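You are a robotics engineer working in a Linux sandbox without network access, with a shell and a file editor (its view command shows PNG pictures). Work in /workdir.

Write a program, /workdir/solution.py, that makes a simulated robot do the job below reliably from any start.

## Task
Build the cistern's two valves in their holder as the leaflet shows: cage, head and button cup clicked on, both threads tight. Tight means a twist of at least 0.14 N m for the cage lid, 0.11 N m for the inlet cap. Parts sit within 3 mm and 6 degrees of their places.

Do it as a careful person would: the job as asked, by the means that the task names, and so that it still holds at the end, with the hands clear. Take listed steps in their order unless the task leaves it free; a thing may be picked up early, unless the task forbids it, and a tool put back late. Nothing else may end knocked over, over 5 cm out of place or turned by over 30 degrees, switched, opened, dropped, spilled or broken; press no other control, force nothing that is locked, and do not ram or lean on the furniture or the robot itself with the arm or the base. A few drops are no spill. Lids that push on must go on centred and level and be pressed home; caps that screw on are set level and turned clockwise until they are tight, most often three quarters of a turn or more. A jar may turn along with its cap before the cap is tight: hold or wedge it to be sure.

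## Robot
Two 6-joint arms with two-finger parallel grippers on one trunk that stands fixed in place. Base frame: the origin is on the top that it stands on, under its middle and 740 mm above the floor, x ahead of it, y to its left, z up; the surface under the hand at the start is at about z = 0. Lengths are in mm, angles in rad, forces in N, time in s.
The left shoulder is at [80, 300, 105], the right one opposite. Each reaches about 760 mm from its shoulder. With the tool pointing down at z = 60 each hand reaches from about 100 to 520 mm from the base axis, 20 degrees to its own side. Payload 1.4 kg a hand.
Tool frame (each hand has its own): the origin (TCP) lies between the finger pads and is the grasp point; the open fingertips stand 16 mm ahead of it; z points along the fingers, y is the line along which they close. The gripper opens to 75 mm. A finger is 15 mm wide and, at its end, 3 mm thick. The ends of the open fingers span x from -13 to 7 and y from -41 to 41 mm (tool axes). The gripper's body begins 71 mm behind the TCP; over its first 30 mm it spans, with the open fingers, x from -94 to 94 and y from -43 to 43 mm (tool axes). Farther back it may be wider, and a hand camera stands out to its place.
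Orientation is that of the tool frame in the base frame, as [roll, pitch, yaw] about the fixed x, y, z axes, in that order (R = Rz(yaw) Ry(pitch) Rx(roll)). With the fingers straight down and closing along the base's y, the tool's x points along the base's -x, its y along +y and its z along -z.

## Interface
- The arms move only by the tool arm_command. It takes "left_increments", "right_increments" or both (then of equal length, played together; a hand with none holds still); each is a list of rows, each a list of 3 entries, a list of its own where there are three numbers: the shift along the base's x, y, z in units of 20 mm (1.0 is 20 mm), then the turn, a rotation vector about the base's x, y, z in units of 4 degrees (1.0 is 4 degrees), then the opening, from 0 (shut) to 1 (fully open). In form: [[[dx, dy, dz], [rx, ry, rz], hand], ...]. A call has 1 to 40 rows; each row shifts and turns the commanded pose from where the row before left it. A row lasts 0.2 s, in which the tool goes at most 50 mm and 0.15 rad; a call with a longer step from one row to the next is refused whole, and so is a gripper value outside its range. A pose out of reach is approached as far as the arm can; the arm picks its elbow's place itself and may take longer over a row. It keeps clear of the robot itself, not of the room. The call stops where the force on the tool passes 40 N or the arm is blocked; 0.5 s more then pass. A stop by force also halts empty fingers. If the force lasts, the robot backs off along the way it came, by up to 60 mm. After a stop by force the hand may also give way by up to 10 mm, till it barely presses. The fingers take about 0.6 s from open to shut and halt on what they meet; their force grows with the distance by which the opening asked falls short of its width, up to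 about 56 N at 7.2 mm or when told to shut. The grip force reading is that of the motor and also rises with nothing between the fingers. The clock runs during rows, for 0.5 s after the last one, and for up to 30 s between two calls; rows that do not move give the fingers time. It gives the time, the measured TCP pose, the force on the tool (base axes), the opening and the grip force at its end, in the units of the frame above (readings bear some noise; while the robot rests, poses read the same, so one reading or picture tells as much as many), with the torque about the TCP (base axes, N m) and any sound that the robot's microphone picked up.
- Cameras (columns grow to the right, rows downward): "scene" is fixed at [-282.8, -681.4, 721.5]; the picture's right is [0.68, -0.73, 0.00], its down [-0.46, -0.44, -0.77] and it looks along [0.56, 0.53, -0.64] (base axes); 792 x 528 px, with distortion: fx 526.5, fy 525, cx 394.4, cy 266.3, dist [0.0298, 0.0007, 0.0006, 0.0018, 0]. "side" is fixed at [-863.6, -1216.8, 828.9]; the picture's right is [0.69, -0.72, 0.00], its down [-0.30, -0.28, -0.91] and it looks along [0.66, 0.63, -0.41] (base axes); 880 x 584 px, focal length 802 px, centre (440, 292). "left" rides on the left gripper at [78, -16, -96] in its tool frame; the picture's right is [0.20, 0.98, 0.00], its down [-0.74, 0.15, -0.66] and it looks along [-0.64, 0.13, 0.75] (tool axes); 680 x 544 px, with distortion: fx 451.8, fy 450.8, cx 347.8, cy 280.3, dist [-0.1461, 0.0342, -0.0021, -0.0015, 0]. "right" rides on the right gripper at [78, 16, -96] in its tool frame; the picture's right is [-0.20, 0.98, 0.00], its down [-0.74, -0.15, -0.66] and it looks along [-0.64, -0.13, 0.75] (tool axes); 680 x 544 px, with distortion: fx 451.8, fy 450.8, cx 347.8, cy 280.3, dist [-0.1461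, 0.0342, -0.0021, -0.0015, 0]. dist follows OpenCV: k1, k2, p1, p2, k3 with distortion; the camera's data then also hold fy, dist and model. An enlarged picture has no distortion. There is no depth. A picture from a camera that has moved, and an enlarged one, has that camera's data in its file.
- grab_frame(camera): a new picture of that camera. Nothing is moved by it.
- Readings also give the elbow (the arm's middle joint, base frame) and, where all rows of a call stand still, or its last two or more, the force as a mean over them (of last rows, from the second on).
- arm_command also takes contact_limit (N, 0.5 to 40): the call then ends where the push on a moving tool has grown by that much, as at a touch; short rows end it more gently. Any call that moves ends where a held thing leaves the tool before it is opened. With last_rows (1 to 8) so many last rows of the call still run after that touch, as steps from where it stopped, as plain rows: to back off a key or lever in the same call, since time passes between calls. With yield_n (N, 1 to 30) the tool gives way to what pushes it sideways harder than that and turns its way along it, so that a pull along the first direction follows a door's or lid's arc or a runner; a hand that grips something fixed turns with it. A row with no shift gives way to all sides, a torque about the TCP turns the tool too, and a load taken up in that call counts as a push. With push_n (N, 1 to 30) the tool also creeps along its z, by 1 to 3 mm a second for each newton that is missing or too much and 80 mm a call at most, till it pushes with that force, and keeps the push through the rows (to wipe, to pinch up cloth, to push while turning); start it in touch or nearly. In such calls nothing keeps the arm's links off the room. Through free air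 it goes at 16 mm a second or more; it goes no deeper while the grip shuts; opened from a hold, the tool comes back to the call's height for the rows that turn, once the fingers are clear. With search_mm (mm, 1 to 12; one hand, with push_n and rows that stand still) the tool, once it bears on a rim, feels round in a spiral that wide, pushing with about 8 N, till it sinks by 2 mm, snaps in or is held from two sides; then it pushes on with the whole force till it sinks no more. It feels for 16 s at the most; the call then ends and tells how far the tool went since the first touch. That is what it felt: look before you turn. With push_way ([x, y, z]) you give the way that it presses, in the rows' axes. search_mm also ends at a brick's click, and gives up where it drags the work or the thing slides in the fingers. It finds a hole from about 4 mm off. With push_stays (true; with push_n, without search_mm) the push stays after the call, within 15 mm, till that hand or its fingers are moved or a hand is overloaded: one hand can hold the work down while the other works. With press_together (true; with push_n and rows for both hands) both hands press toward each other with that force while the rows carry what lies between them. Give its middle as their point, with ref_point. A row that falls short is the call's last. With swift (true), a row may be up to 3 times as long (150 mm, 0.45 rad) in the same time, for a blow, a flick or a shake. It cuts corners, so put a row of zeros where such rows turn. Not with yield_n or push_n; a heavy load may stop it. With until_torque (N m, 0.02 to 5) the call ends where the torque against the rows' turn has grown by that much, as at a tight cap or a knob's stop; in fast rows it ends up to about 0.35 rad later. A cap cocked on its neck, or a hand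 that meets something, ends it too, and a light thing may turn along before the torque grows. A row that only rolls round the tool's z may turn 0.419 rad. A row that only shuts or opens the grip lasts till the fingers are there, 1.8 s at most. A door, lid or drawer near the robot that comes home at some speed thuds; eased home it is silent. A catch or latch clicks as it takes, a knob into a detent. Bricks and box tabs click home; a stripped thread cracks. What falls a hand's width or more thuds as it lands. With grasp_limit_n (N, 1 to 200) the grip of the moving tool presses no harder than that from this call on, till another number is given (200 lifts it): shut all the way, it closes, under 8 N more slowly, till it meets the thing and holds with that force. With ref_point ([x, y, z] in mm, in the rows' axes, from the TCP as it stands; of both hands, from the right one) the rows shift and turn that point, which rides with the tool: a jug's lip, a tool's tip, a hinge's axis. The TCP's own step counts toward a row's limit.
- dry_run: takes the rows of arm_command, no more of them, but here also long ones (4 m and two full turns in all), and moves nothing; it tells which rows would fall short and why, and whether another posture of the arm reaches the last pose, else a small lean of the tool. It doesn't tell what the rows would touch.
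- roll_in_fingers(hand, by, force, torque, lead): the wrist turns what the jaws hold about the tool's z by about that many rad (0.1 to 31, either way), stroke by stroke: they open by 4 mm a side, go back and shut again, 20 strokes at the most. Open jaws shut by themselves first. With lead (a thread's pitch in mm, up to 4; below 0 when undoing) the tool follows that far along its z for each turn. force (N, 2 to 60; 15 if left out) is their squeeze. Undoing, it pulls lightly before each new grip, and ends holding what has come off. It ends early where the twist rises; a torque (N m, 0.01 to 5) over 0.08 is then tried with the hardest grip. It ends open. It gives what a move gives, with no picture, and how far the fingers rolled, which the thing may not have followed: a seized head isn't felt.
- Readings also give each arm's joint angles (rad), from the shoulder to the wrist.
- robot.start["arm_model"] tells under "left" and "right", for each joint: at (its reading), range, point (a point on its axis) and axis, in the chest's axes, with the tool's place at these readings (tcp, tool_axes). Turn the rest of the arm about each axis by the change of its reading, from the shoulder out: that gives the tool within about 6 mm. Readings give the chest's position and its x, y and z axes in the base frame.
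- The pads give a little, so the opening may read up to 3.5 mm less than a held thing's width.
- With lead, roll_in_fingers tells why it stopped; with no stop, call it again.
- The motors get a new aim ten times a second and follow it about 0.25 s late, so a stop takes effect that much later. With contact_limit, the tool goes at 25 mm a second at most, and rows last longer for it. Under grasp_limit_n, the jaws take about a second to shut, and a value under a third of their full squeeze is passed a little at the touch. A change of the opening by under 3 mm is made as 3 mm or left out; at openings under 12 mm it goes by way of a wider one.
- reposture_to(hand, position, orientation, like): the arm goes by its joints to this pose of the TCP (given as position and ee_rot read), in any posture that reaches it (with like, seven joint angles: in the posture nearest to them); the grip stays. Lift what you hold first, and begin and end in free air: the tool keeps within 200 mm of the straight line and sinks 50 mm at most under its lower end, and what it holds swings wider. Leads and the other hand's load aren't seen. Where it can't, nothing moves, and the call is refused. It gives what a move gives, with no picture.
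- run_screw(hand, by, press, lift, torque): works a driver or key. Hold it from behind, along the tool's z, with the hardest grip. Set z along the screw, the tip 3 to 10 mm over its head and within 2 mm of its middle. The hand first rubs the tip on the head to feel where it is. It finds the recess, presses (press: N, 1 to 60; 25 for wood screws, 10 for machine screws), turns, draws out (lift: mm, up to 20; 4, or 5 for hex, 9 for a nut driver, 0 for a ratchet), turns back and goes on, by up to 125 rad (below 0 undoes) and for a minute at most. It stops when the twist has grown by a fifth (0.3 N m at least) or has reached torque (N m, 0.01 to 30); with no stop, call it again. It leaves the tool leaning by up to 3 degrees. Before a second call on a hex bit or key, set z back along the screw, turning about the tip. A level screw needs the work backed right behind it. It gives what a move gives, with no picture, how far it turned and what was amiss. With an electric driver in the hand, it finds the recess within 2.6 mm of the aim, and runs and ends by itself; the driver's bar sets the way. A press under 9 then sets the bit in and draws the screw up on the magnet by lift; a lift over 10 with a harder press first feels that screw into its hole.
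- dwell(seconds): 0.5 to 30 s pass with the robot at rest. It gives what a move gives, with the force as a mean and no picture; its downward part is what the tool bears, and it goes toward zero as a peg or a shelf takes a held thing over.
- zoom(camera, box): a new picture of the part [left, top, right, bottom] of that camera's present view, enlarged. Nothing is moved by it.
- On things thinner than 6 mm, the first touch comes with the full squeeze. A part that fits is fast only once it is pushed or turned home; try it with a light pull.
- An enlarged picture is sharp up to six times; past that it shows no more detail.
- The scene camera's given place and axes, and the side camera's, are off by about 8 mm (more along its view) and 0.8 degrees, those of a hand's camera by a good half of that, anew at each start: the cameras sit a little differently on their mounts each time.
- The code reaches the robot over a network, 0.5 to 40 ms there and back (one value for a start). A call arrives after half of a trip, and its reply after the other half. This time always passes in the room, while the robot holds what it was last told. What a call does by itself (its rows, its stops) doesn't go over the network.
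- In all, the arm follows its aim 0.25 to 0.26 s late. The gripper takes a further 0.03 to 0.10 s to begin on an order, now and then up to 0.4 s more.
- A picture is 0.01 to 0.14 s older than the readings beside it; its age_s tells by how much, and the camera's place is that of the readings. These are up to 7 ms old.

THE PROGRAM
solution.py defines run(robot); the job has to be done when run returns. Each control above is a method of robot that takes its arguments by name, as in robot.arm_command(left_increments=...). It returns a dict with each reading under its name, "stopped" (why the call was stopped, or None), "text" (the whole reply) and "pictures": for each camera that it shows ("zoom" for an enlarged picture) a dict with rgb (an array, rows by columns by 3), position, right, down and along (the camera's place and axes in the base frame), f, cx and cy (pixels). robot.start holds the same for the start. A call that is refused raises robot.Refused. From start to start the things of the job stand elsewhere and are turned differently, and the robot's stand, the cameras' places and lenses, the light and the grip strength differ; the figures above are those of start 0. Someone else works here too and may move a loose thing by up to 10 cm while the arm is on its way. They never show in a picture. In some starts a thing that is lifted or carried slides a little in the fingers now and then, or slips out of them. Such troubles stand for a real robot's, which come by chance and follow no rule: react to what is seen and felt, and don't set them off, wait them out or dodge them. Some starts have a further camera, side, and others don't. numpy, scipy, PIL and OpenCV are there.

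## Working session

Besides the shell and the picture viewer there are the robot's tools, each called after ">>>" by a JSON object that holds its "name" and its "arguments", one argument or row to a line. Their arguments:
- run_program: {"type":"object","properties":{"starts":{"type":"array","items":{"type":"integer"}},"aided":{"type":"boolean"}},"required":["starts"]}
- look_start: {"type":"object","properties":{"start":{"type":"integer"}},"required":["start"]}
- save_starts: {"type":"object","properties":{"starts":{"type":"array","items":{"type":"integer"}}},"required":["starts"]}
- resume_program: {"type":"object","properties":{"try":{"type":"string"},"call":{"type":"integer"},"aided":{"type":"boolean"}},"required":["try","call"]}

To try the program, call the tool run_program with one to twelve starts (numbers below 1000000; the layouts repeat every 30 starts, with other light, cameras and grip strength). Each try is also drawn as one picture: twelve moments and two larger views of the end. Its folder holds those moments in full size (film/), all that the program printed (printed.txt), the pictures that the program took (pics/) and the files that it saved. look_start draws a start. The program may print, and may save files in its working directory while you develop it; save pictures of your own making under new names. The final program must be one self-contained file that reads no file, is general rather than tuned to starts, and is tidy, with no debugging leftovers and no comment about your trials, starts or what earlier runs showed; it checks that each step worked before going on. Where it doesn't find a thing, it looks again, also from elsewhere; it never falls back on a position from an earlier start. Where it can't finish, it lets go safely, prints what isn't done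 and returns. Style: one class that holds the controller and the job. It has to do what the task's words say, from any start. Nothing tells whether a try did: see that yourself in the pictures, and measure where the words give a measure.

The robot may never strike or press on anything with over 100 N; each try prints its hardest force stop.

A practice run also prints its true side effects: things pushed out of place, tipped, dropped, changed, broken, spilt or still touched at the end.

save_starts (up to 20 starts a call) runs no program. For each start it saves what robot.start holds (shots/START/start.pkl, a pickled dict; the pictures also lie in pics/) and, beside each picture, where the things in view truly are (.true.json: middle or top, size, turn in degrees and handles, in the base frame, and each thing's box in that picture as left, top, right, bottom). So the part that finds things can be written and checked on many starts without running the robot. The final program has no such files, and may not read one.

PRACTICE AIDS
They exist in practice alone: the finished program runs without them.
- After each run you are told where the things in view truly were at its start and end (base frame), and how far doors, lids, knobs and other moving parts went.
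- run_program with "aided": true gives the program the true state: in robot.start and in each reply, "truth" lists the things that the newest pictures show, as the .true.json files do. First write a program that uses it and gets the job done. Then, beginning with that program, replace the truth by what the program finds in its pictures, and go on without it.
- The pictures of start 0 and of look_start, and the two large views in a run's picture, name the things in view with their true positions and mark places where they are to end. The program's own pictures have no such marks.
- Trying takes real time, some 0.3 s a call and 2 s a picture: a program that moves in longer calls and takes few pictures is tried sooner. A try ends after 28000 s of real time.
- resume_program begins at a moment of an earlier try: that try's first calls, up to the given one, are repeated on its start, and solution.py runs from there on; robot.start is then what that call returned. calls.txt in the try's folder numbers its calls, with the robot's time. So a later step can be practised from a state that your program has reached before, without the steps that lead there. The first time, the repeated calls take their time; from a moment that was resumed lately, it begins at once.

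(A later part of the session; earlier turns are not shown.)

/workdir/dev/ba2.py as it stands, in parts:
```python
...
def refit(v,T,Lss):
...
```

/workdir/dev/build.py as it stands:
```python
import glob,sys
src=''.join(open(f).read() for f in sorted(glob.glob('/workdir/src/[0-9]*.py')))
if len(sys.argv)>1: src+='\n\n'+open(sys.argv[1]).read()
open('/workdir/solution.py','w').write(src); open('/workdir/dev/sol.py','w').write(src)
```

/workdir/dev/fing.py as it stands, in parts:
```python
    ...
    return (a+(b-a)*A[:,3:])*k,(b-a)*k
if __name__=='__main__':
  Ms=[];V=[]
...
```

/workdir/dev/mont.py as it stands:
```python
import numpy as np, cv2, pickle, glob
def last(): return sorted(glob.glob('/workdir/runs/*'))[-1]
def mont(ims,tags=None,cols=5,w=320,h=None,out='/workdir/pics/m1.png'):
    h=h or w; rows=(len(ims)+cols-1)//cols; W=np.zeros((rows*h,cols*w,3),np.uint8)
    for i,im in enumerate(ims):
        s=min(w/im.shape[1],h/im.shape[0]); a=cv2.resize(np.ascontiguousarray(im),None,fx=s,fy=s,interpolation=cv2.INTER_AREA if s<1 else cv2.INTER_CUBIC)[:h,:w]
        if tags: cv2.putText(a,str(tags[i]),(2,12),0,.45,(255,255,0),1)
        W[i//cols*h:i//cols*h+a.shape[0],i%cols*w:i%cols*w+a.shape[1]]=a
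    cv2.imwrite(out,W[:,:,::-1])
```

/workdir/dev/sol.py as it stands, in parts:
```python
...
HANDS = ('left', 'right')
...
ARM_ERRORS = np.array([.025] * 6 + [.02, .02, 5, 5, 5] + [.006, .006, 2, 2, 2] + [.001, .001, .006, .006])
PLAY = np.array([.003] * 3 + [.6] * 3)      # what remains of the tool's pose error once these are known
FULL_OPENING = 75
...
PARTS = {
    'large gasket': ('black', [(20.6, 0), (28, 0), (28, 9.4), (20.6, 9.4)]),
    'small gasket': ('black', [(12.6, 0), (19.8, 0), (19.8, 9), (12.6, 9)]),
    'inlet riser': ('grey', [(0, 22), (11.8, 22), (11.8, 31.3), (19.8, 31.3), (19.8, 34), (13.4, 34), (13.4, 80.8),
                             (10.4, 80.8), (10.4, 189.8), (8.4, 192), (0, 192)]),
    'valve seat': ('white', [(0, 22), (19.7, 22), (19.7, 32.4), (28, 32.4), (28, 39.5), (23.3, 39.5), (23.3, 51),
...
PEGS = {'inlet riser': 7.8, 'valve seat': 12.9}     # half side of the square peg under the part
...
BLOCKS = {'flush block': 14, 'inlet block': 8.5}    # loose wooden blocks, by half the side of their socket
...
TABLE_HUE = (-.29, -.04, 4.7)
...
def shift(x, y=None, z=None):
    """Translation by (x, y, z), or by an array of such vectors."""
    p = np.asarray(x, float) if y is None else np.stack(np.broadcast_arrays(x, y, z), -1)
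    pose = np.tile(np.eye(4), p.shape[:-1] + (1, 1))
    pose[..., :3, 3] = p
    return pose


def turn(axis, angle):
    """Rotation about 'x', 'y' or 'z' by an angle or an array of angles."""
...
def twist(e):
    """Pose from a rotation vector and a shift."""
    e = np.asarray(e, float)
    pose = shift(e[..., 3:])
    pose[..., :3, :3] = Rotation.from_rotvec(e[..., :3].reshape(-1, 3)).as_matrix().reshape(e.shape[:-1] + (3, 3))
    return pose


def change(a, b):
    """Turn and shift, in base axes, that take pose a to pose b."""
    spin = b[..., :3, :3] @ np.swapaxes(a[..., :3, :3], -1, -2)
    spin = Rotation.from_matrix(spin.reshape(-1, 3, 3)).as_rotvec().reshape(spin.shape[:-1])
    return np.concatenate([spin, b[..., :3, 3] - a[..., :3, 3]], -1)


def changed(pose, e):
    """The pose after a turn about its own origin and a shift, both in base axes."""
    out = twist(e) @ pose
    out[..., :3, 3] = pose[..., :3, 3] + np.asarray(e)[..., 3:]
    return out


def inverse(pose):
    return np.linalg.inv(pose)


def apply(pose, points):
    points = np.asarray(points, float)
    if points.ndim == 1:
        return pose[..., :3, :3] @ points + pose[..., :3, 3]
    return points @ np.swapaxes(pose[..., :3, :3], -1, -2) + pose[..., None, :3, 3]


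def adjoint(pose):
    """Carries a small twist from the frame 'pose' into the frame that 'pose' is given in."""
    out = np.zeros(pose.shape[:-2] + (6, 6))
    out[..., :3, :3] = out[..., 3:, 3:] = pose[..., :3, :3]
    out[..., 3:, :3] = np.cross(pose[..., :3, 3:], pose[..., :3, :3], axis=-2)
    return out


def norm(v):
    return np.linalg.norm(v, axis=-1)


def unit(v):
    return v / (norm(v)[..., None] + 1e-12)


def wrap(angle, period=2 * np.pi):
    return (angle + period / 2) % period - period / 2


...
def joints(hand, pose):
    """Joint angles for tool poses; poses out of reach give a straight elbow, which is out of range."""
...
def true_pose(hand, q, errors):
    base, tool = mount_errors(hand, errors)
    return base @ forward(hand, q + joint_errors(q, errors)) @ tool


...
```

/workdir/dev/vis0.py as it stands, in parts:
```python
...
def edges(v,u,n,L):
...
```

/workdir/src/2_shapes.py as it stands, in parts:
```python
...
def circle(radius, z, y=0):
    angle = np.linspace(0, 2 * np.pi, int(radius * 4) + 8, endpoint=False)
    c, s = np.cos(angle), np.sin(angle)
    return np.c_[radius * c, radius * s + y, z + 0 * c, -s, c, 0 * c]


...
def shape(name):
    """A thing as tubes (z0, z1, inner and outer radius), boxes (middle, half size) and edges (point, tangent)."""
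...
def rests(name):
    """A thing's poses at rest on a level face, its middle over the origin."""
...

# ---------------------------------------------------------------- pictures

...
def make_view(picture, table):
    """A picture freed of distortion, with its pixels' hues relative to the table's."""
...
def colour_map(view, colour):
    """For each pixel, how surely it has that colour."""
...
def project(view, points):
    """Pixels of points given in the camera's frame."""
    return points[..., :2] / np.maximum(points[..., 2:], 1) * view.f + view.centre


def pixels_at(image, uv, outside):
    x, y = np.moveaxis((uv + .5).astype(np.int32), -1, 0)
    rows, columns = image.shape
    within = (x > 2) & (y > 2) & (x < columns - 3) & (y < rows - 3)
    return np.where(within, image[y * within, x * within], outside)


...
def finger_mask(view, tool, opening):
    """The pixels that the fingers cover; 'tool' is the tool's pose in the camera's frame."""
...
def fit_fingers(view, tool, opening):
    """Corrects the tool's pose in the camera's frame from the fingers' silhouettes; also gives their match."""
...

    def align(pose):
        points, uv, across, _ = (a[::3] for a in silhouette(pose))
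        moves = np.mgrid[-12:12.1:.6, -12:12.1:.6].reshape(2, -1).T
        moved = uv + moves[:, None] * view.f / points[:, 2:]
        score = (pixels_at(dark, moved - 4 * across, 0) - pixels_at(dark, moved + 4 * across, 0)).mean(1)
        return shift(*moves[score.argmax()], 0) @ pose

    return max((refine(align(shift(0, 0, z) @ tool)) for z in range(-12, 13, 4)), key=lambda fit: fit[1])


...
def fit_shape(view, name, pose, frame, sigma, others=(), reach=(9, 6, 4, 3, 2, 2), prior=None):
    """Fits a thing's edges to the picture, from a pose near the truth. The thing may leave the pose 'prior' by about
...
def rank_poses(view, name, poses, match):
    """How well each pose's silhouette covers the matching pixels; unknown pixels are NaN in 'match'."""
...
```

View /workdir/pics/m1.png

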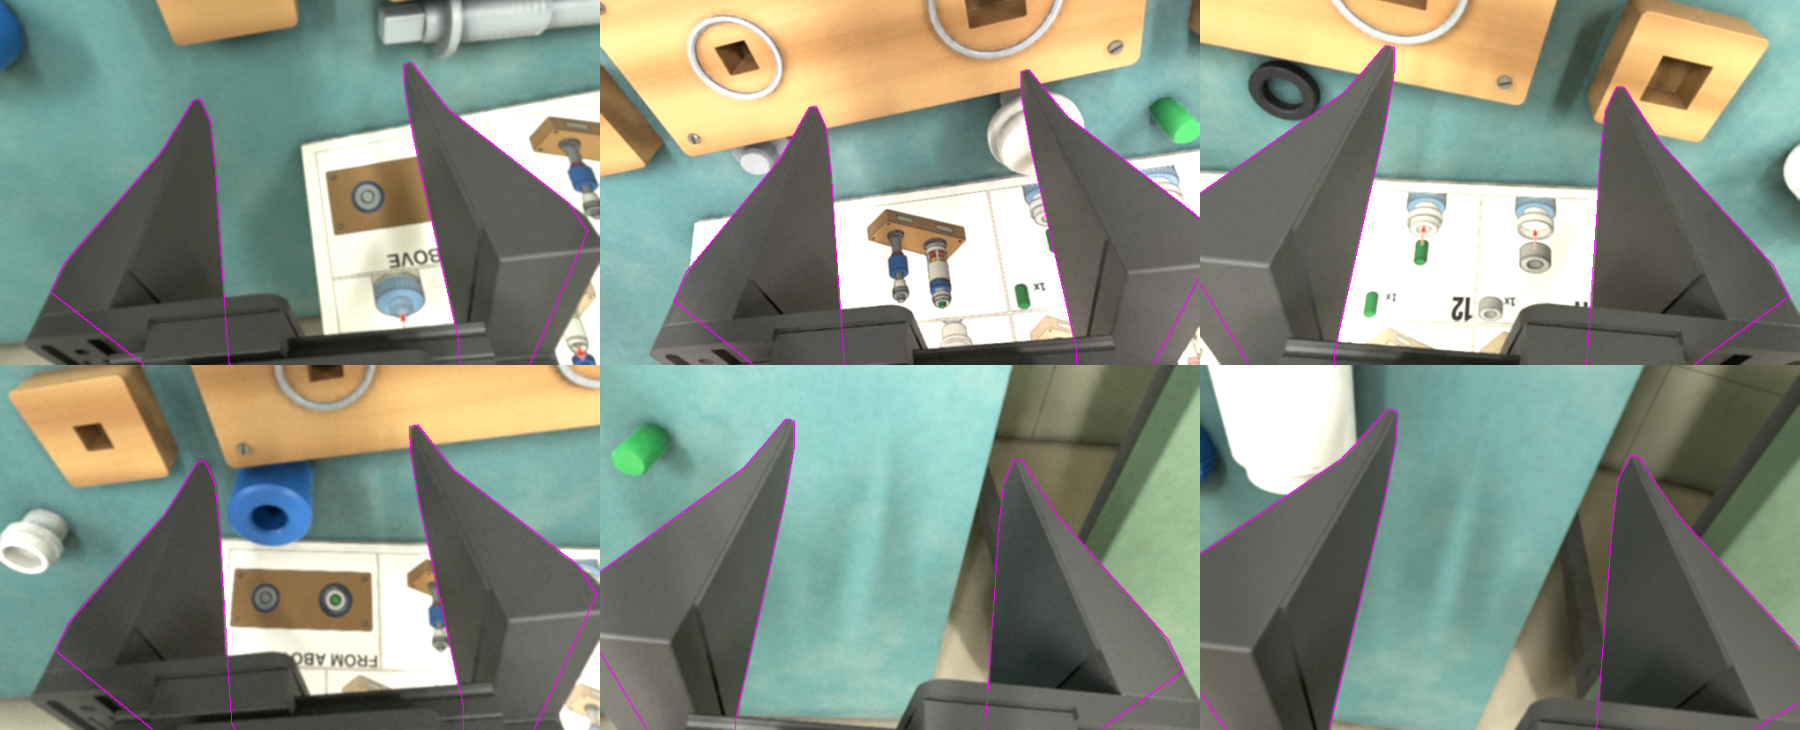

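```bash
cd /workdir/src; python - <<'E'
s=open('2_shapes.py').read()
s=s.replace("range(-12, 13, 4)","range(-20, 21, 4)")
open('2_shapes.py','w').write(s)
E
cat > 4_core.py <<'E'
class ValveBuilder:
    """The controller and the job."""

    def __init__(self, robot):
        self.robot, self.reading = robot, robot.start
        self.command = {hand: self.read_pose(hand) for hand in HANDS}
        self.opening = {hand: FULL_OPENING for hand in HANDS}
        self.errors = {hand: np.zeros(len(ARM_ERRORS)) for hand in HANDS}
        self.play = {hand: np.zeros(6) for hand in HANDS}
        self.table = {hand: np.array(TABLE_HUE) for hand in HANDS}
        self.held = {hand: None for hand in HANDS}
        self.shots, self.things, self.sightings = [], [], []
        self.known = {}
        self.stated_mount, self.mount = {}, {}
        for hand in HANDS:
            view = make_view(robot.start['pictures'][hand], self.table[hand])
            self.stated_mount[hand] = inverse(view.pose) @ self.command[hand]
            self.mount[hand], _ = fit_fingers(view, self.stated_mount[hand], self.reading[hand + '_width'])

    def read_pose(self, hand):
        return twist([*Rotation.from_euler('xyz', self.reading[hand + '_ee_rot']).as_rotvec(),
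                      *self.reading[hand + '_position']])

E
cat > 5_see.py <<'E'
    # ------------------------------------------------------------ seeing

    def take_view(self, hand):
        """A new picture of that hand's camera, placed by the arm's present calibration."""
        self.reading = self.robot.grab_frame(camera=hand)
        view = make_view(self.reading['pictures'][hand], self.table[hand])
        self.table[hand] = view.table
        view.shot = SimpleNamespace(hand=hand, q=joints(hand, view.pose @ self.stated_mount[hand]), play=np.zeros(6),
                                    index=None)
        mask = finger_mask(view, self.mount[hand], self.reading[hand + '_width'])
        (x0, y0), (x1, y1) = project(view, apply(self.mount[hand], [(6, -30, -56), (6, 30, -56)]))
        rows, columns = np.ogrid[:mask.shape[0], :mask.shape[1]]
        mask[rows > y0 + (columns - x0) * (y1 - y0) / (x1 - x0)] = 1
        view.fingers = cv2.dilate(mask, np.ones((9, 9), np.uint8)) > 0
        self.place_view(view)
        return view

    def place_view(self, view):
        shot = view.shot
        view.tool = changed(true_pose(shot.hand, shot.q, self.errors[shot.hand]), shot.play)
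        view.pose = view.tool @ inverse(self.mount[shot.hand])

    def add_thing(self, name, pose, sigma):
        """Notes a thing at a new place; sigma tells how far it may be from there (base axes, about its middle)."""
        thing = SimpleNamespace(name=name, pose=pose, prior=pose, sigma=np.array(sigma, float), index=len(self.things),
                                hits=0, misses=0, quality=0)
        self.things.append(thing)
        self.known[name] = thing
        return thing

    def add_sighting(self, view, thing, fit):
        if view.shot.index is None:
            view.shot.index = len(self.shots)
            self.shots.append(view.shot)
        model = shape(thing.name)
        carry = adjoint(shift(model.middle))
        information = carry.T @ fit.information @ carry * .5 + np.diag([1e-2] * 3 + [1e-6] * 3)
        spread = np.linalg.inv(information)
        floor = np.diag([(.15 / max(model.radius, model.height / 2)) ** 2] * 3 + [.15 ** 2] * 3)
        sight = unit(inverse(fit.relative)[:3, 3] - model.middle) * norm(fit.relative[:3, 3])
        floor[3:, 3:] += np.outer(sight, sight) * (.15 / model.radius) ** 2
        self.sightings.append((view.shot.index, thing.index, fit.relative @ shift(model.middle),
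                               spread @ carry.T @ fit.pull * .5, np.linalg.inv(np.linalg.cholesky(spread + floor))))
        thing.hits += 1
        thing.quality = max(thing.quality, quality(fit))

    def adjust(self, rounds=2):
        """Brings the arms' errors and the things' poses into best agreement with all sightings so far."""
        if not self.sightings:
            return
        shot, thing, seen, offset, whiten = (np.array(column) for column in zip(*self.sightings))
        side = np.array([HANDS.index(s.hand) for s in self.shots])
        q, count, size = np.array([s.q for s in self.shots]), len(shot), len(ARM_ERRORS)
        middles = shift([shape(t.name).middle for t in self.things])
        period = np.array([shape(t.name).period for t in self.things])[thing]
        mounts = inverse(np.array([self.mount[hand] for hand in HANDS]))[side[shot]]
        sigma = np.r_[ARM_ERRORS, ARM_ERRORS, np.ravel([t.sigma for t in self.things]), np.tile(PLAY, len(q))]

        def spread_over(values, columns, total):
            return sparse.bsr_matrix((values, columns, np.arange(count + 1)), shape=(6 * count, total * values.shape[2]))

        for _ in range(rounds):
            tools = np.zeros((size + 1, len(q), 4, 4))
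            for i, hand in enumerate(HANDS):
                varied = self.errors[hand] + np.r_[np.zeros((1, size)), np.diag(ARM_ERRORS) * .01]
                tools[:, side == i] = true_pose(hand, q[side == i], varied[:, None])
            by_error = np.moveaxis(change(tools[:1], tools[1:]), 0, -1) / (ARM_ERRORS * .01)
            play = np.array([s.play for s in self.shots])
            poses = np.array([t.pose for t in self.things]) @ middles
            tool = changed(tools[0], play)[shot]
            back = inverse(tool @ mounts @ seen)
            d = back @ poses[thing]
            spin = wrap(np.arctan2(d[:, 1, 0], d[:, 0, 0]), period + 1e-9)
            residual = (whiten @ (np.c_[-d[:, 1, 2], d[:, 0, 2], spin, d[:, :3, 3]] - offset)[..., None])[..., 0]
            weight = 1 / np.sqrt(1 + (residual ** 2).sum(1) / 20)
            by_thing, by_tool = (whiten * weight[:, None, None] @ adjoint(back @ shift(p[:, :3, 3]))
                                 for p in (poses[thing], tool))
            jacobian = sparse.hstack([spread_over(-by_tool @ by_error[shot], side[shot], 2),
                                      spread_over(by_thing, thing, len(self.things)),
                                      spread_over(-by_tool, shot, len(q))]).tocsr() @ sparse.diags(sigma)
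            moved = change(np.array([t.prior for t in self.things]) @ middles, poses)
            state = np.r_[self.errors['left'], self.errors['right'], moved.ravel(), play.ravel()] / sigma
            step = sigma * spsolve((jacobian.T @ jacobian + sparse.identity(len(sigma))).tocsc(),
                                   -jacobian.T @ (residual * weight[:, None]).ravel() - state)
            for i, hand in enumerate(HANDS):
                self.errors[hand] = self.errors[hand] + step[i * size:(i + 1) * size]
            step = step[2 * size:].reshape(-1, 6)
            for t, pose in zip(self.things, changed(poses, step[:len(poses)]) @ inverse(middles)):
                t.pose = pose
            for s, e in zip(self.shots, step[len(poses):]):
                s.play = s.play + e
        self.residual = norm(residual)

    def obstacles(self, skip=()):
        """The known things and what the hands hold."""
        return [t for t in self.known.values() if t.name not in skip]

    def doubt(self, hand):
        """How far off, in mm, a known thing may appear to that hand's camera."""
        return 5 + 30 / (1 + sum(s.hand == hand for s in self.shots)) ** 1.5

    def fit_on_table(self, view, name, pose, doubt, loose=False):
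        tilt = .2 if loose else doubt / 800
        sigma = (tilt, tilt, .2 if loose or shape(name).period else tilt, doubt, doubt, 8 if loose else doubt / 4)
        return fit_shape(view, name, pose, shift(apply(pose, shape(name).middle)), sigma, self.obstacles())

    def track(self, view, thing, doubt):
        """Fits a known thing where it is expected."""
        name, pose, model = thing.name, thing.pose, shape(thing.name)
        middle = apply(inverse(view.pose) @ pose, model.middle)
        margin = view.f * max(model.radius, model.height / 2) / max(middle[2], 1) * .6
        if not 70 < middle[2] < 650 or (abs(project(view, middle) - view.centre) > view.centre + margin).any():
            return None
        if doubt > 6:
            steps = np.arange(-doubt, doubt + .1, 2)
            poses = shift(*np.meshgrid(steps, steps), 0).reshape(-1, 4, 4) @ pose
            score = rank_poses(view, name, poses, np.where(view.fingers, np.nan, colour_map(view, model.colour)))
            pose = poses[(score - .003 * norm(poses[:, :3, 3] - pose[:3, 3])).argmax()]
        return self.fit_on_table(view, name, pose, doubt)

    def proposals(self, view, name, match, states, level=0, near=None):
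        """The poses, resting on a level face, that best explain the matching pixels."""
        model, found = shape(name), []
        for state in states:
            if state not in rests(name):
                continue
            rest = shift(0, 0, level) @ rests(name)[state]
            height = apply(rest, model.middle)[2]
            big = model.colour == 'wood' or state == 'lying' and model.height > 60
            pixels = np.mgrid[0:match.shape[1]:8 if big else 4, 0:match.shape[0]:8 if big else 4].reshape(2, -1).T
            size = int(min(model.radius, 12 if big else 30) * 2.5)
            cover = cv2.blur(np.nan_to_num(match), (size, size))[pixels[:, 1], pixels[:, 0]]
            pixels = pixels[cover > (.4 if big else .1)]
            rays = np.c_[(pixels - view.centre) / view.f, np.ones(len(pixels))] @ view.pose[:3, :3].T
            depth = (height - view.pose[2, 3]) / np.minimum(rays[:, 2], -1e-6)
            spots = (view.pose[:3, 3] + rays * depth[:, None])[(depth > 80) & (depth < 600)] * (1, 1, 0)
            spots = spots[self.on_table(spots) if near is None else norm(spots[:, :2] - near[0][:2]) < near[1]]
            grain = 12 if name == 'holder' else 5 if big else 2
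            spots = spots[np.unique(np.rint(spots[:, 0] / grain) * 1e4 + np.rint(spots[:, 1] / grain), return_index=True)[1]]
            angles = np.radians(np.arange(-70, 71, 5) if name == 'holder' else np.arange(0, 90, 10) if name in BLOCKS
                                else np.arange(0, 360, 7.5 if big else 20) if state == 'lying' else [0])
            if not len(spots):
                continue
            spots = spots[::len(spots) * len(angles) // 30000 + 1]
            poses = (shift(spots)[:, None] @ (turn('z', angles) @ rest)).reshape(-1, 4, 4)
            score = rank_poses(view, name, poses, match)
            for _ in range(3):
                best = score.argmax()
                if score[best] < .3:
                    break
                found.append((state, self.polish(view, name, poses[best], match, big)))
                score[(norm(apply(poses, model.middle) - apply(poses[best], model.middle)) < model.radius)
                      & (poses[:, :3, 2] @ poses[best, :3, 2] > 0)] = 0
        return found

    def polish(self, view, name, pose, match, big):
        """Slides and turns a proposal to where it covers the matching pixels best; turns a peg to match its edges."""
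        middle = shift(apply(pose, shape(name).middle))
        if big:
            x, y, a = np.mgrid[-8:8.1:2, -8:8.1:2, -.08:.081:.02].reshape(3, -1)
            poses = middle @ shift(x, y, 0) @ turn('z', a) @ inverse(middle) @ pose
            pose = poses[rank_poses(view, name, poses, match).argmax()]
        return pose

    def on_table(self, spots):
        """Which spots lie where the job's things can be."""
        ok = (spots[:, 0] > -20) & (spots[:, 0] < 900) & (abs(spots[:, 1]) < 850)
        if 'holder' in self.known:
            x, y, _ = apply(inverse(self.known['holder'].pose), spots).T
            ok &= (abs(y) < 620) & (x > -480) & (x < 300)
        return ok

    def search(self, view, names, states=None, level=0, near=None):
        """Looks for things whose place is not known and notes those that match well."""
        unknown = view.fingers.astype(np.uint8)
        for thing in self.obstacles():
            points = apply(inverse(view.pose) @ thing.pose, shape(thing.name).edges[::5, :3])
            if points[:, 2].min() > 30 and (thing.name in PARTS or set(names) & set(BLOCKS) and not set(names) & set(PARTS)):
                cv2.fillConvexPoly(unknown, np.int32(cv2.convexHull(np.float32(project(view, points)))), 1)
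        fits = []
        for name in names:
            match = colour_map(view, shape(name).colour) * (1 - unknown)
            if name != 'holder':            # floor, wall and furniture are broader than any part
                small = cv2.resize(np.uint8(match > .5), None, fx=.25, fy=.25, interpolation=cv2.INTER_NEAREST)
                broad = cv2.morphologyEx(small, cv2.MORPH_OPEN, np.ones((45, 45), np.uint8), borderValue=0)
                match *= 1 - cv2.resize(broad, match.shape[::-1], interpolation=cv2.INTER_NEAREST)
            if match.sum() < 150:
                continue
            usual = ('upright', 'lying') if shape(name).height > 100 else ('upright',)
            for state, pose in self.proposals(view, name, np.where(unknown, np.float32('nan'), match), states or usual,
                                              level, near):
                fit = self.fit_on_table(view, name, pose, self.doubt(view.shot.hand), state == 'lying')
                if fit and name in PEGS:
                    fit = self.best_spin(fit, lambda p: self.fit_on_table(view, name, p, 5, state == 'lying'))
                if fit:
                    fit.state, fit.level = state, level
                    fits.append(fit)
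        self.tried = fits
        taken = []
        for fit in sorted(fits, key=lambda f: -quality(f) - .001 * shape(f.name).height):
            hull = cv2.convexHull(np.float32(fit.uv))
            if quality(fit) < FOUND or fit.name in self.known or any(
                    cv2.intersectConvexConvex(hull, other)[0] > .6 * cv2.contourArea(hull) for other in taken):
                continue
            taken += [hull] * (fit.name in PARTS)
            thing = self.add_thing(fit.name, fit.pose, LYING if fit.state == 'lying' else STANDING)
            if fit.state != 'lying':
                rest = shift(0, 0, level) @ rests(fit.name)[fit.state]
                spin = fit.pose @ inverse(rest)
                thing.prior = shift(spin[:3, 3] * (1, 1, 0)) @ turn('z', np.arctan2(spin[1, 0], spin[0, 0])) @ rest
            self.add_sighting(view, thing, fit)

    @staticmethod
    def best_spin(fit, refit):
        """The best of the fits with the square peg turned in steps."""
        fits = [fit] + [refit(fit.pose @ turn('z', a)) for a in np.radians([22, 45, 68])]
        return max(filter(None, fits), key=lambda f: f.rim + f.creases)

    def observe(self, hand, wanted=()):
        """Takes a picture, measures the known things in it anew and searches it for the wanted ones."""
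        view = self.take_view(hand)
        waiting, doubt = list(self.known.values()), self.doubt(hand)
        self.tracked = []
        for last in (False, True):
            fits = [(thing, self.track(view, thing, doubt)) for thing in waiting]
            waiting, good = [], False
            for thing, fit in fits:
                if fit and quality(fit) >= TRACKED and (last or doubt < 7 or quality(fit) >= FOUND):
                    self.add_sighting(view, thing, fit)
                    self.tracked.append(fit)
                    good = True
                elif fit and last:
                    thing.misses += fit.share > .7
                    self.tracked.append(fit)
                elif fit:
                    waiting.append(thing)
            if good:
                self.adjust()
                self.place_view(view)
                doubt = 7
        for thing in list(self.known.values()):
            if thing.misses > thing.hits:
                del self.known[thing.name]
        count = len(self.sightings)
        for group in (['holder'], BLOCKS, PARTS):
            names = [name for name in group if name in wanted and name not in self.known]
            if names:
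                self.search(view, names)
        if len(self.sightings) > count:
            self.adjust()
            self.place_view(view)
        return view

E
cat > 3_more.py <<'E'
FOUND, TRACKED = .62, .5                    # the quality that a fit needs for a new thing and for a known one
STANDING = (.003, .003, 10, 100, 100, .2)   # how far a thing may be from the pose that it is first noted at
LYING = (.2, .2, 10, 100, 100, 10)


def quality(fit):
    """How well a fit matches, from 0 to 1."""
    colour = fit.filled * (1 - .6 * fit.spilled)
    return (.6 * fit.rim + .4 * fit.creases) * min(1, .3 + colour) * min(1, .5 + fit.share) * min(1, 1.3 - .1 * fit.strain)


E
cd ../dev; cat > replay.py <<'E'
import json, glob, pickle, re, time, sys, os
from sol import *
from mont import mont
np.set_printoptions(precision=2,suppress=True,linewidth=200)
def pic(f):
    p=json.load(open(f[:-3]+'json')); p['rgb']=cv2.imread(f)[:,:,::-1].copy(); return p
class Replay:
    def __init__(s,run):
        s.n=int(run.split('start')[1]); s.start=pickle.load(open(f'/workdir/shots/{s.n}/start.pkl','rb'))
        s.files=[f for f in sorted(glob.glob(f'/workdir/runs/{run}/pics/*.png')) if re.search('(left|right).png',f)]
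        s.truth={}
        for f in glob.glob(f'/workdir/shots/{s.n}/pics/*.true.json'):
            for t in json.load(open(f))['things']: s.truth[t['name']]=t
    def grab_frame(s,camera):
        f=s.files.pop(0); return {'pictures':{camera:pic(f)},camera+'_width':75. if '/000' in f else 3.75}
def paint(view,fits):
    im=np.uint8(np.clip(view.image,0,255))
    for f,col in fits:
        for x,y in f.uv: cv2.circle(im,(int(x*16),int(y*16)),12,col,-1,cv2.LINE_AA,4)
        cv2.putText(im,'%s %.2f'%(f.name.split()[-1],quality(f)),tuple(np.int32(f.uv.mean(0))),0,.6,col,2)
    return im
if __name__=='__main__':
  for run in sys.argv[1:]:
    R=Replay(run); b=ValveBuilder(R); ims=[]; t0=time.time(); n=len(R.files)
    while R.files:
        h='left' if 'left' in R.files[0] else 'right'; k=set(b.known); b.tried=[]; v=b.observe(h,['holder',*BLOCKS,*PARTS])
        ims.append(paint(v,[(f,(255,0,255)) for f in b.tracked]+[(f,(255,255,0)) for f in b.tried if quality(f)>.45])[:480])
    print(run,'%.1f s/view'%((time.time()-t0)/n),'res',np.percentile(b.residual,[50,90]),'missing',[p for p in ['holder',*BLOCKS,*PARTS] if p not in b.known],'dropped',[t.name for t in b.things if b.known.get(t.name) is not t])
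    print('; '.join('%s %d/%d %.2f %s'%(n.split()[-1],t.hits,t.misses,t.quality,(apply(t.pose,shape(n).middle)-R.truth[n]['centre']).round().astype(int) if n in R.truth else '') for n,t in b.known.items()))
    mont(ims,None,6,330,233); pickle.dump({k:v for k,v in b.__dict__.items() if k!='robot'},open(f'/workdir/runs/{run}/b.pkl','wb'))
E
python build.py; python replay.py 008_start21
```

```text
008_start21 0.5 s/view res [0.95 1.73] missing [] dropped []
block 6/0 0.94 ; block 6/0 0.82 ; cage 9/0 0.83 [ 8 -4 -1]; float 6/0 0.82 [ 6 -3  0]; seal 7/0 0.86 [ 6 -3  0]; tube 8/0 0.70 [ 7 -4  0]; cup 6/0 0.67 [ 6 -2 -1]; stud 9/0 0.66 [ 6 -5 -1]; float 2/0 0.79 [ 3 -3  0]; lid 3/0 0.76 [ 5 -2  0]; ring 3/0 0.67 [ 6 -2  0]; head 2/0 0.65 [ 0 -4  0]; ring 3/0 0.70 [ 2 -5  0]; holder 5/0 0.92 ; seat 2/0 0.65 [ 7 -1  0]; gasket 3/0 0.68 [ 4 -3 -1]; riser 2/1 0.69 [ 3 -3  0]; diaphragm 1/0 0.72 [ 1 -5 -1]; gasket 1/0 0.69 [ 3 -3 -1]; cap 2/0 0.65 
```

```bash
cd /workdir/dev; export OMP_NUM_THREADS=1; python replay.py 008_start0 008_start2 008_start5 008_start20 008_start6
```

```text
008_start0 0.5 s/view res [0.98 1.73] missing ['large gasket'] dropped ['valve cage', 'small gasket']
float 8/0 0.83 [  1 -11   0]; block 9/0 0.95 ; block 8/0 0.84 ; holder 10/0 0.92 ; seal 8/0 0.86 [-4 -8  0]; head 7/0 0.73 [-10 -12   0]; tube 6/0 0.73 [ -1 -10   0]; ring 7/0 0.75 ; stud 7/0 0.69 [-3 -8 -1]; float 3/0 0.75 [-13  -7   0]; lid 4/0 0.78 [-5 -3  0]; cup 2/0 0.66 [ 2 -5 -1]; ring 3/1 0.76 [-1 -3  0]; cage 4/0 0.76 [ -2 -14   0]; seat 4/0 0.66 [-5 -6  0]; cap 4/0 0.66 [-21  -5   0]; riser 6/0 0.65 [-13 -13   0]; diaphragm 2/0 0.72 [-15  -9  -1]; gasket 2/0 0.67 
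008_start2 0.8 s/view res [1.04 3.12] missing ['small gasket', 'valve seat', 'inlet head', 'button cup'] dropped ['half flush stud', 'valve cage', 'valve cage', 'half flush stud']
ring 6/2 0.67 [-7  4  0]; block 6/0 0.91 ; block 6/1 0.83 ; diaphragm 4/0 0.70 [ 1 -3 -1]; holder 5/1 0.86 ; ring 3/1 0.68 [-14   1   0]; lid 2/0 0.75 [-17  -5   0]; float 2/0 0.74 [-15  -1   0]; cage 1/0 0.69 [-16   4   0]; tube 1/1 0.64 [-9 -2  0]; seal 2/1 0.72 [-10  -2   0]; gasket 3/0 0.66 [-9  4 -1]; stud 1/0 0.62 [-18   4  -1]; riser 1/0 0.67 [-3 -3 -3]; float 1/0 0.78 [-7 -3  0]; cap 1/0 0.68 
008_start5 0.5 s/view res [1.23 7.14] missing ['large gasket', 'valve seat'] dropped []
cap 6/0 0.72 ; ring 5/0 0.70 [-19   8   0]; block 6/0 0.92 ; block 6/0 0.83 ; lid 4/1 0.76 [-20  13   0]; tube 6/0 0.73 [-17  10   0]; holder 11/0 0.90 ; head 7/0 0.77 [-6  7  0]; diaphragm 6/0 0.74 [-7  5 -1]; float 3/0 0.77 [-6  1  0]; ring 2/0 0.75 [-3  4  0]; cage 5/0 0.84 [-21   8   0]; seal 2/0 0.84 [-16   5   0]; cup 2/0 0.66 [-17  14  -1]; stud 3/0 0.73 [-11   5  -1]; riser 4/0 0.69 [ 0 10  0]; float 1/0 0.72 [-19   7   0]; gasket 1/1 0.64 [-10   3  -1]
008_start20 0.3 s/view res [0.78 1.62] missing ['inlet riser'] dropped []
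holder 12/0 0.87 ; cage 5/0 0.82 [-5  1  0]; lid 5/0 0.83 [-6  1  0]; float 5/0 0.79 [-5  1  0]; ring 5/0 0.80 [-5  2  0]; seat 5/0 0.66 [-6  1  0]; gasket 7/1 0.78 [-7  0  0]; block 4/0 0.93 ; block 4/0 0.86 ; float 6/0 0.83 [-9  1  0]; seal 8/0 0.87 [-8  1  0]; head 10/0 0.75 [-9 -1  0]; diaphragm 4/0 0.79 [-8  1 -1]; stud 4/0 0.74 [-6  2 -1]; cup 2/0 0.70 [-6  1 -1]; tube 1/0 0.76 [-5  1  0]; ring 4/0 0.80 [-8  1  0]; gasket 1/1 0.72 [-7  1 -1]; cap 2/0 0.69 
008_start6 0.4 s/view res [0.87 1.51] missing ['small gasket', 'inlet riser', 'inlet cap', 'button cup'] dropped []
lid 5/0 0.80 [ 8 -2  0]; float 7/0 0.81 [ 8 -2  0]; seat 9/0 0.69 [ 9 -1  0]; ring 5/0 0.75 [ 8 -2  0]; gasket 4/1 0.75 [ 9 -1 -1]; block 7/0 0.95 ; block 7/0 0.82 ; tube 4/1 0.71 [ 9 -2  0]; holder 11/0 0.89 ; float 9/0 0.83 [ 8 -3  0]; diaphragm 9/0 0.77 [ 7 -2 -1]; ring 8/0 0.78 [ 8 -2  0]; head 3/0 0.73 [ 7 -2  0]; stud 3/0 0.70 [ 7 -1 -1]; seal 3/0 0.84 [ 7 -2  0]; cage 1/1 0.64 [-281 -451   -3]
```

View /workdir/pics/m1.png

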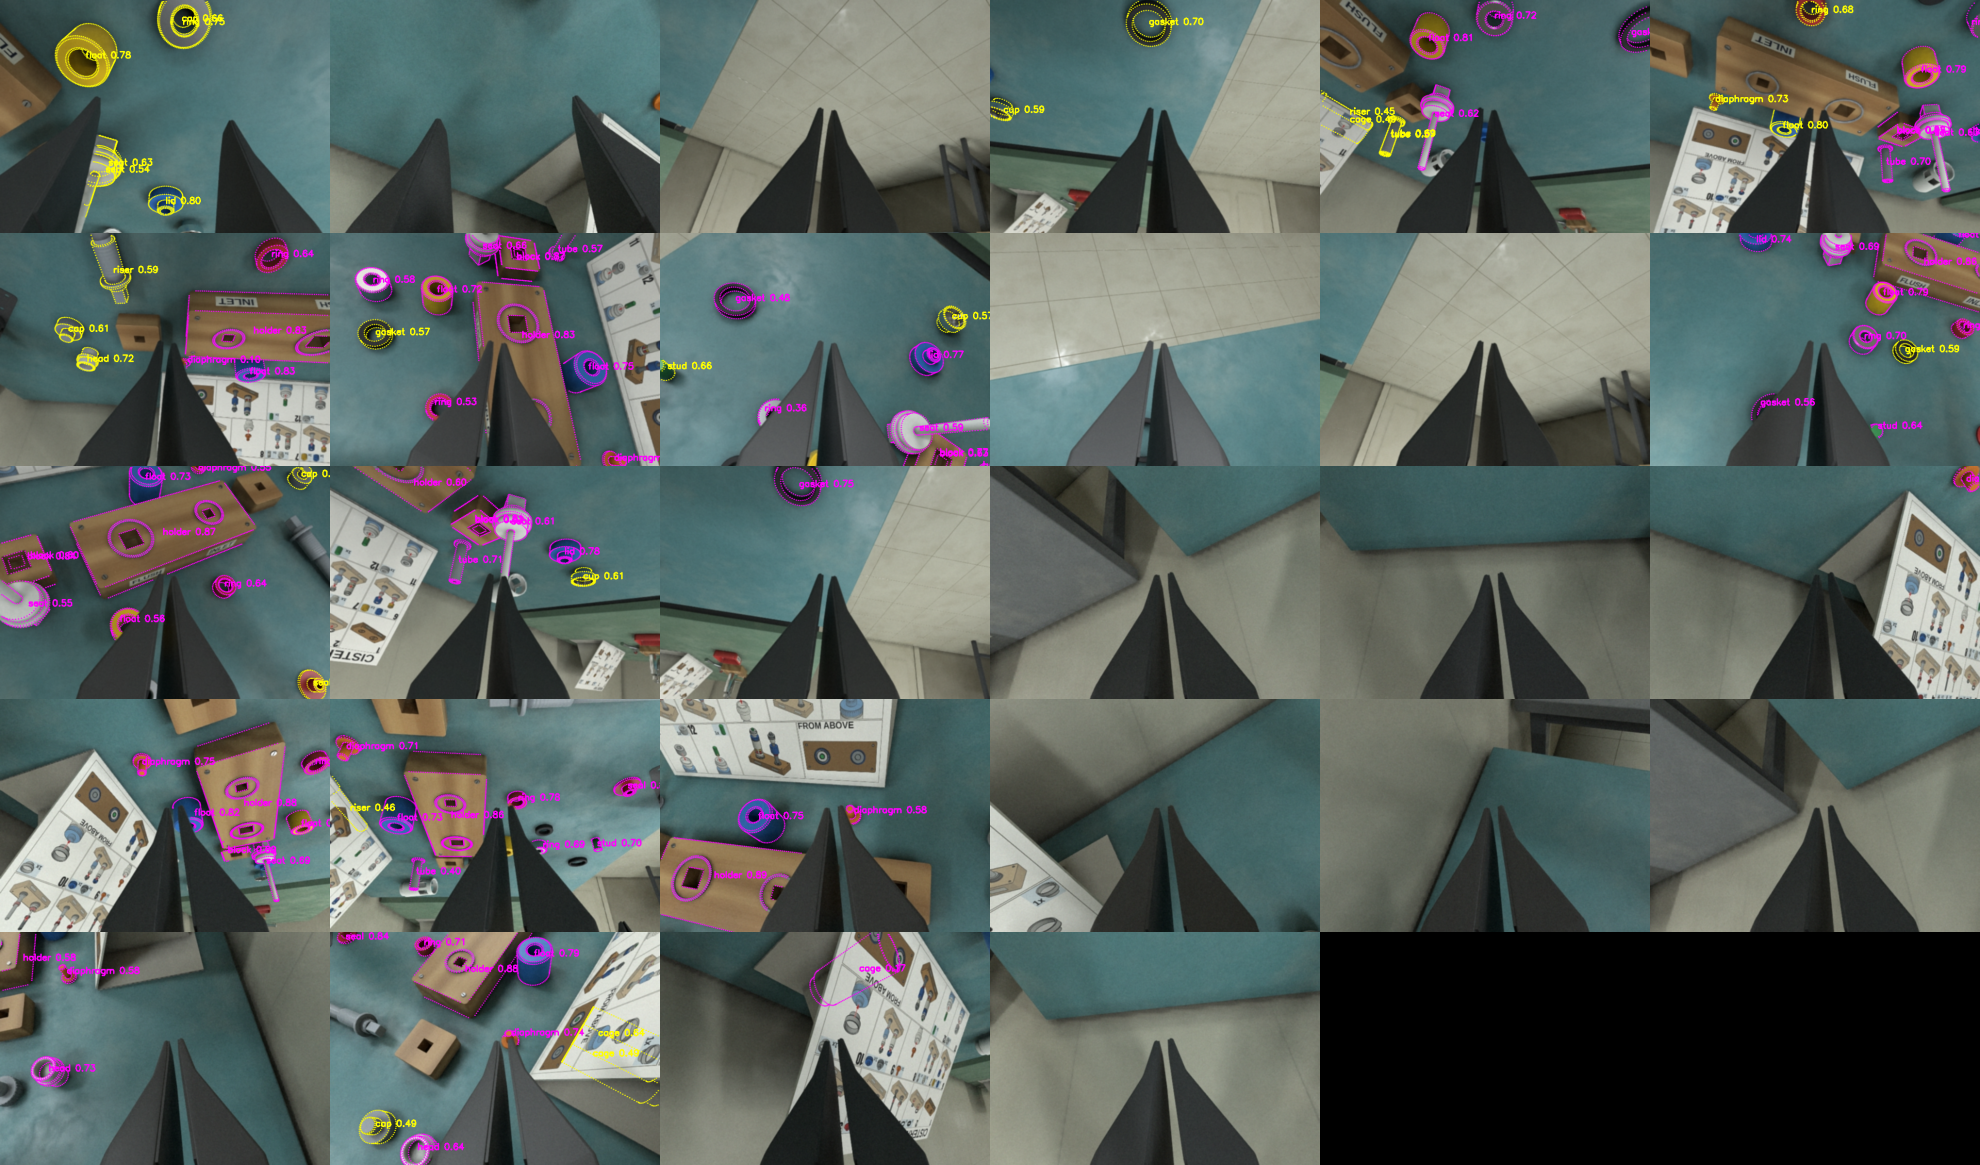

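```bash
cd /workdir/dev; cat > t6.py <<'E'
from replay import *
L=pickle.load(open('../runs/006_start1/log.pkl','rb'))
print([(i,l['tag']) for i,l in enumerate(L) if l['zoom']])
ims=[l['pic']['rgb'] for l in L if l['zoom'] and l['tag'].startswith(('large','small','inlet cap','inlet riser','button'))]
ims=[np.uint8(255*(im/255.)**.7) for im in ims]
mont(ims,None,4,480,384)
E
python t6.py
```

```text
[(0, 'gripy'), (1, 'gripcy'), (2, 'gripx'), (3, 'gripcx'), (4, 'grip-x'), (5, 'gripc-x'), (7, 'large gasket 27'), (9, 'valve seat 27'), (11, 'lift tube 27'), (13, 'valve cage 27'), (15, 'valve cage 70'), (17, 'cage lid 27'), (19, 'cage lid 70'), (21, 'button cup 27'), (23, 'button cup 70'), (25, 'flush seal 70'), (27, 'flush float 70'), (29, 'full flush ring 27'), (31, 'small gasket 70'), (33, 'inlet riser 27'), (35, 'inlet riser 70'), (37, 'height ring 27'), (39, 'height ring 70'), (41, 'inlet float 70'), (43, 'inlet diaphragm 27'), (45, 'inlet head 27'), (47, 'inlet head 70'), (49, 'inlet cap 70'), (51, 'flush 27'), (53, 'flush 70'), (55, 'inlet 27'), (57, 'inlet 70')]
```

View /workdir/pics/m1.png

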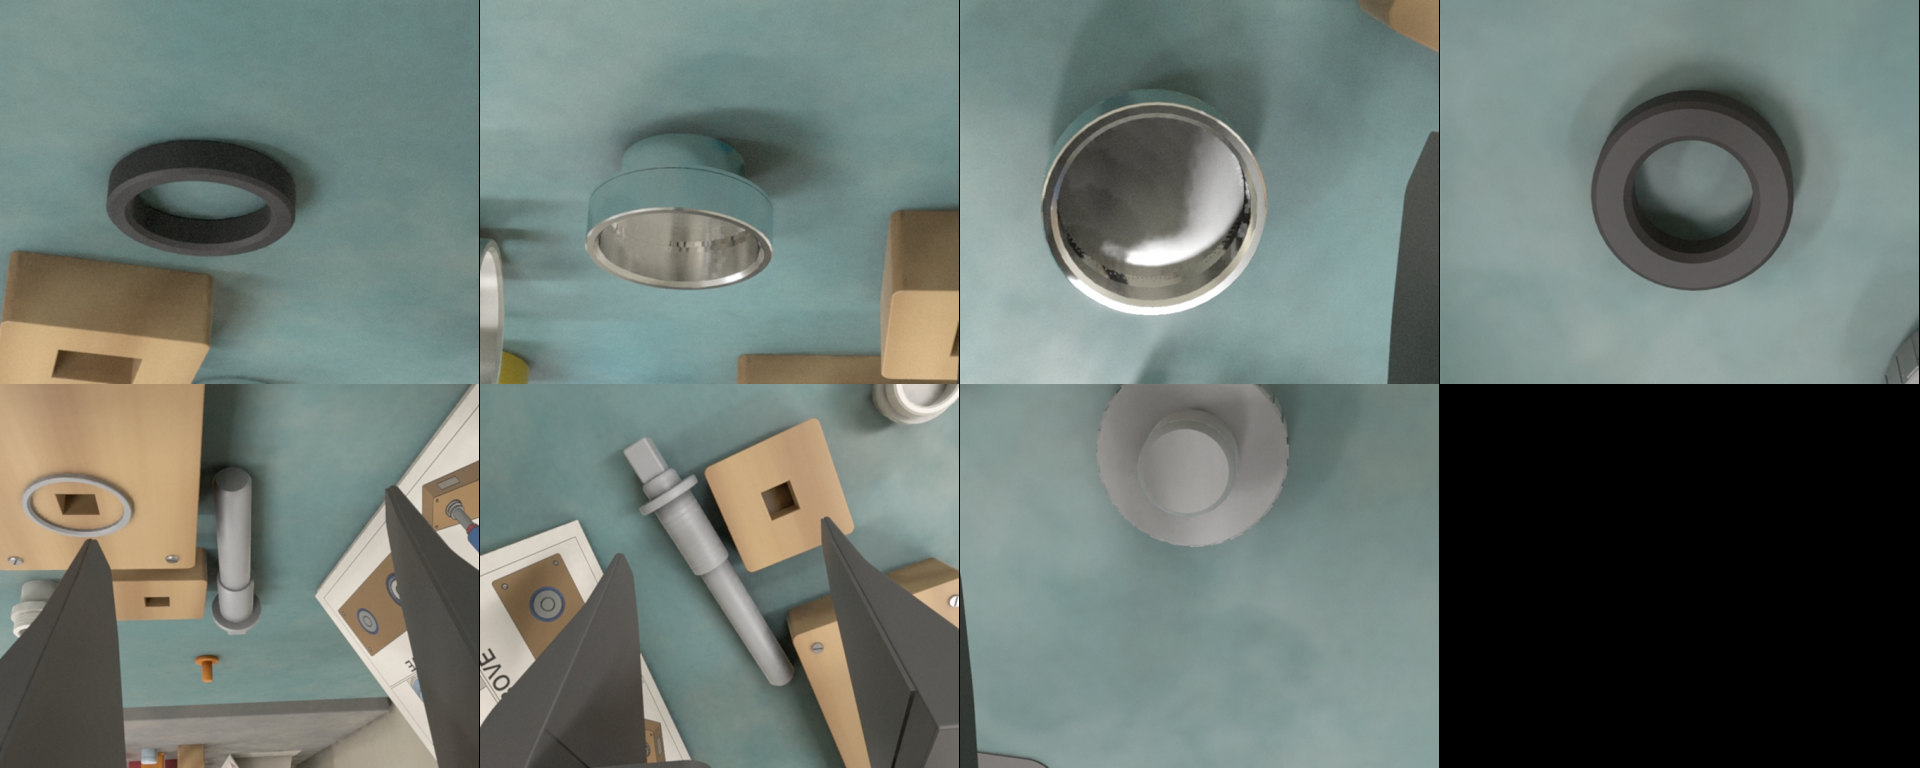

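```bash
cd /workdir/dev; cat > t7.py <<'E'
from replay import *
import kin
def views(run):
    R=Replay(run); b=ValveBuilder(R); V=[]
    while R.files:
        h='left' if 'left' in R.files[0] else 'right'; v=b.observe(h,['holder',*BLOCKS,*PARTS]); v.colours={}; v.image=np.uint8(np.clip(v.image,0,255)); v.hue=v.light=None; V.append(v)
    for v in V: b.place_view(v)
    return b,V
def rect(V,F,xs,ys):
    X=apply(F,np.stack([*np.meshgrid(xs,ys,indexing='ij'),np.zeros((len(xs),len(ys)))],-1).reshape(-1,3)); S=[]
    for v in V:
        P=apply(inverse(v.pose),X); uv=project(v,P).reshape(len(xs),len(ys),2).astype(np.float32); im=cv2.remap(v.image,uv,None,cv2.INTER_LINEAR).astype(np.float32)
        im[(pixels_at(v.fingers.view(np.uint8),uv,1)>0)|(P[:,2]<50).reshape(uv.shape[:2])|(P[:,2]>800).reshape(uv.shape[:2])]=np.nan; S.append(im.astype(np.float16))
    out=np.uint8(np.nan_to_num(np.nanmedian(np.array(S),0)))
    for i,x in enumerate(xs):
        if x%100==0: out[i,::4]=(255,0,0); cv2.putText(out,str(x),(0,i),0,.4,(255,255,0))
    for i,y in enumerate(ys):
        if y%100==0: out[::4,i]=(255,0,0); cv2.putText(out,str(y),(i,10),0,.4,(255,255,0))
    return out
if __name__=='__main__':
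  import warnings; warnings.simplefilter('ignore'); A=[];B=[]
  for run in ('008_start21','008_start0','008_start6'):
    b,V=views(run); H=b.known['holder'].pose; print(H[:2,3],np.degrees(np.arctan2(H[1,0],H[0,0])))
    A.append(rect(V,H,np.arange(500,-500,-2),np.arange(640,-640,-2))); B.append(rect(V,H@shift(135,0,0)@turn('y',np.radians(-65)),np.arange(400,-100,-1),np.arange(320,-320,-1)))
    pickle.dump((H,V),open(f'../runs/{run}/V.pkl','wb'))
  mont(A+B,None,3,640,500)
E
python t7.py
```

```text
[ 394.52 -227.13] -0.4733632088436707
[ 380.3  -182.91] -1.5240422980091597
[408.76  59.54] -45.09078131830849
```

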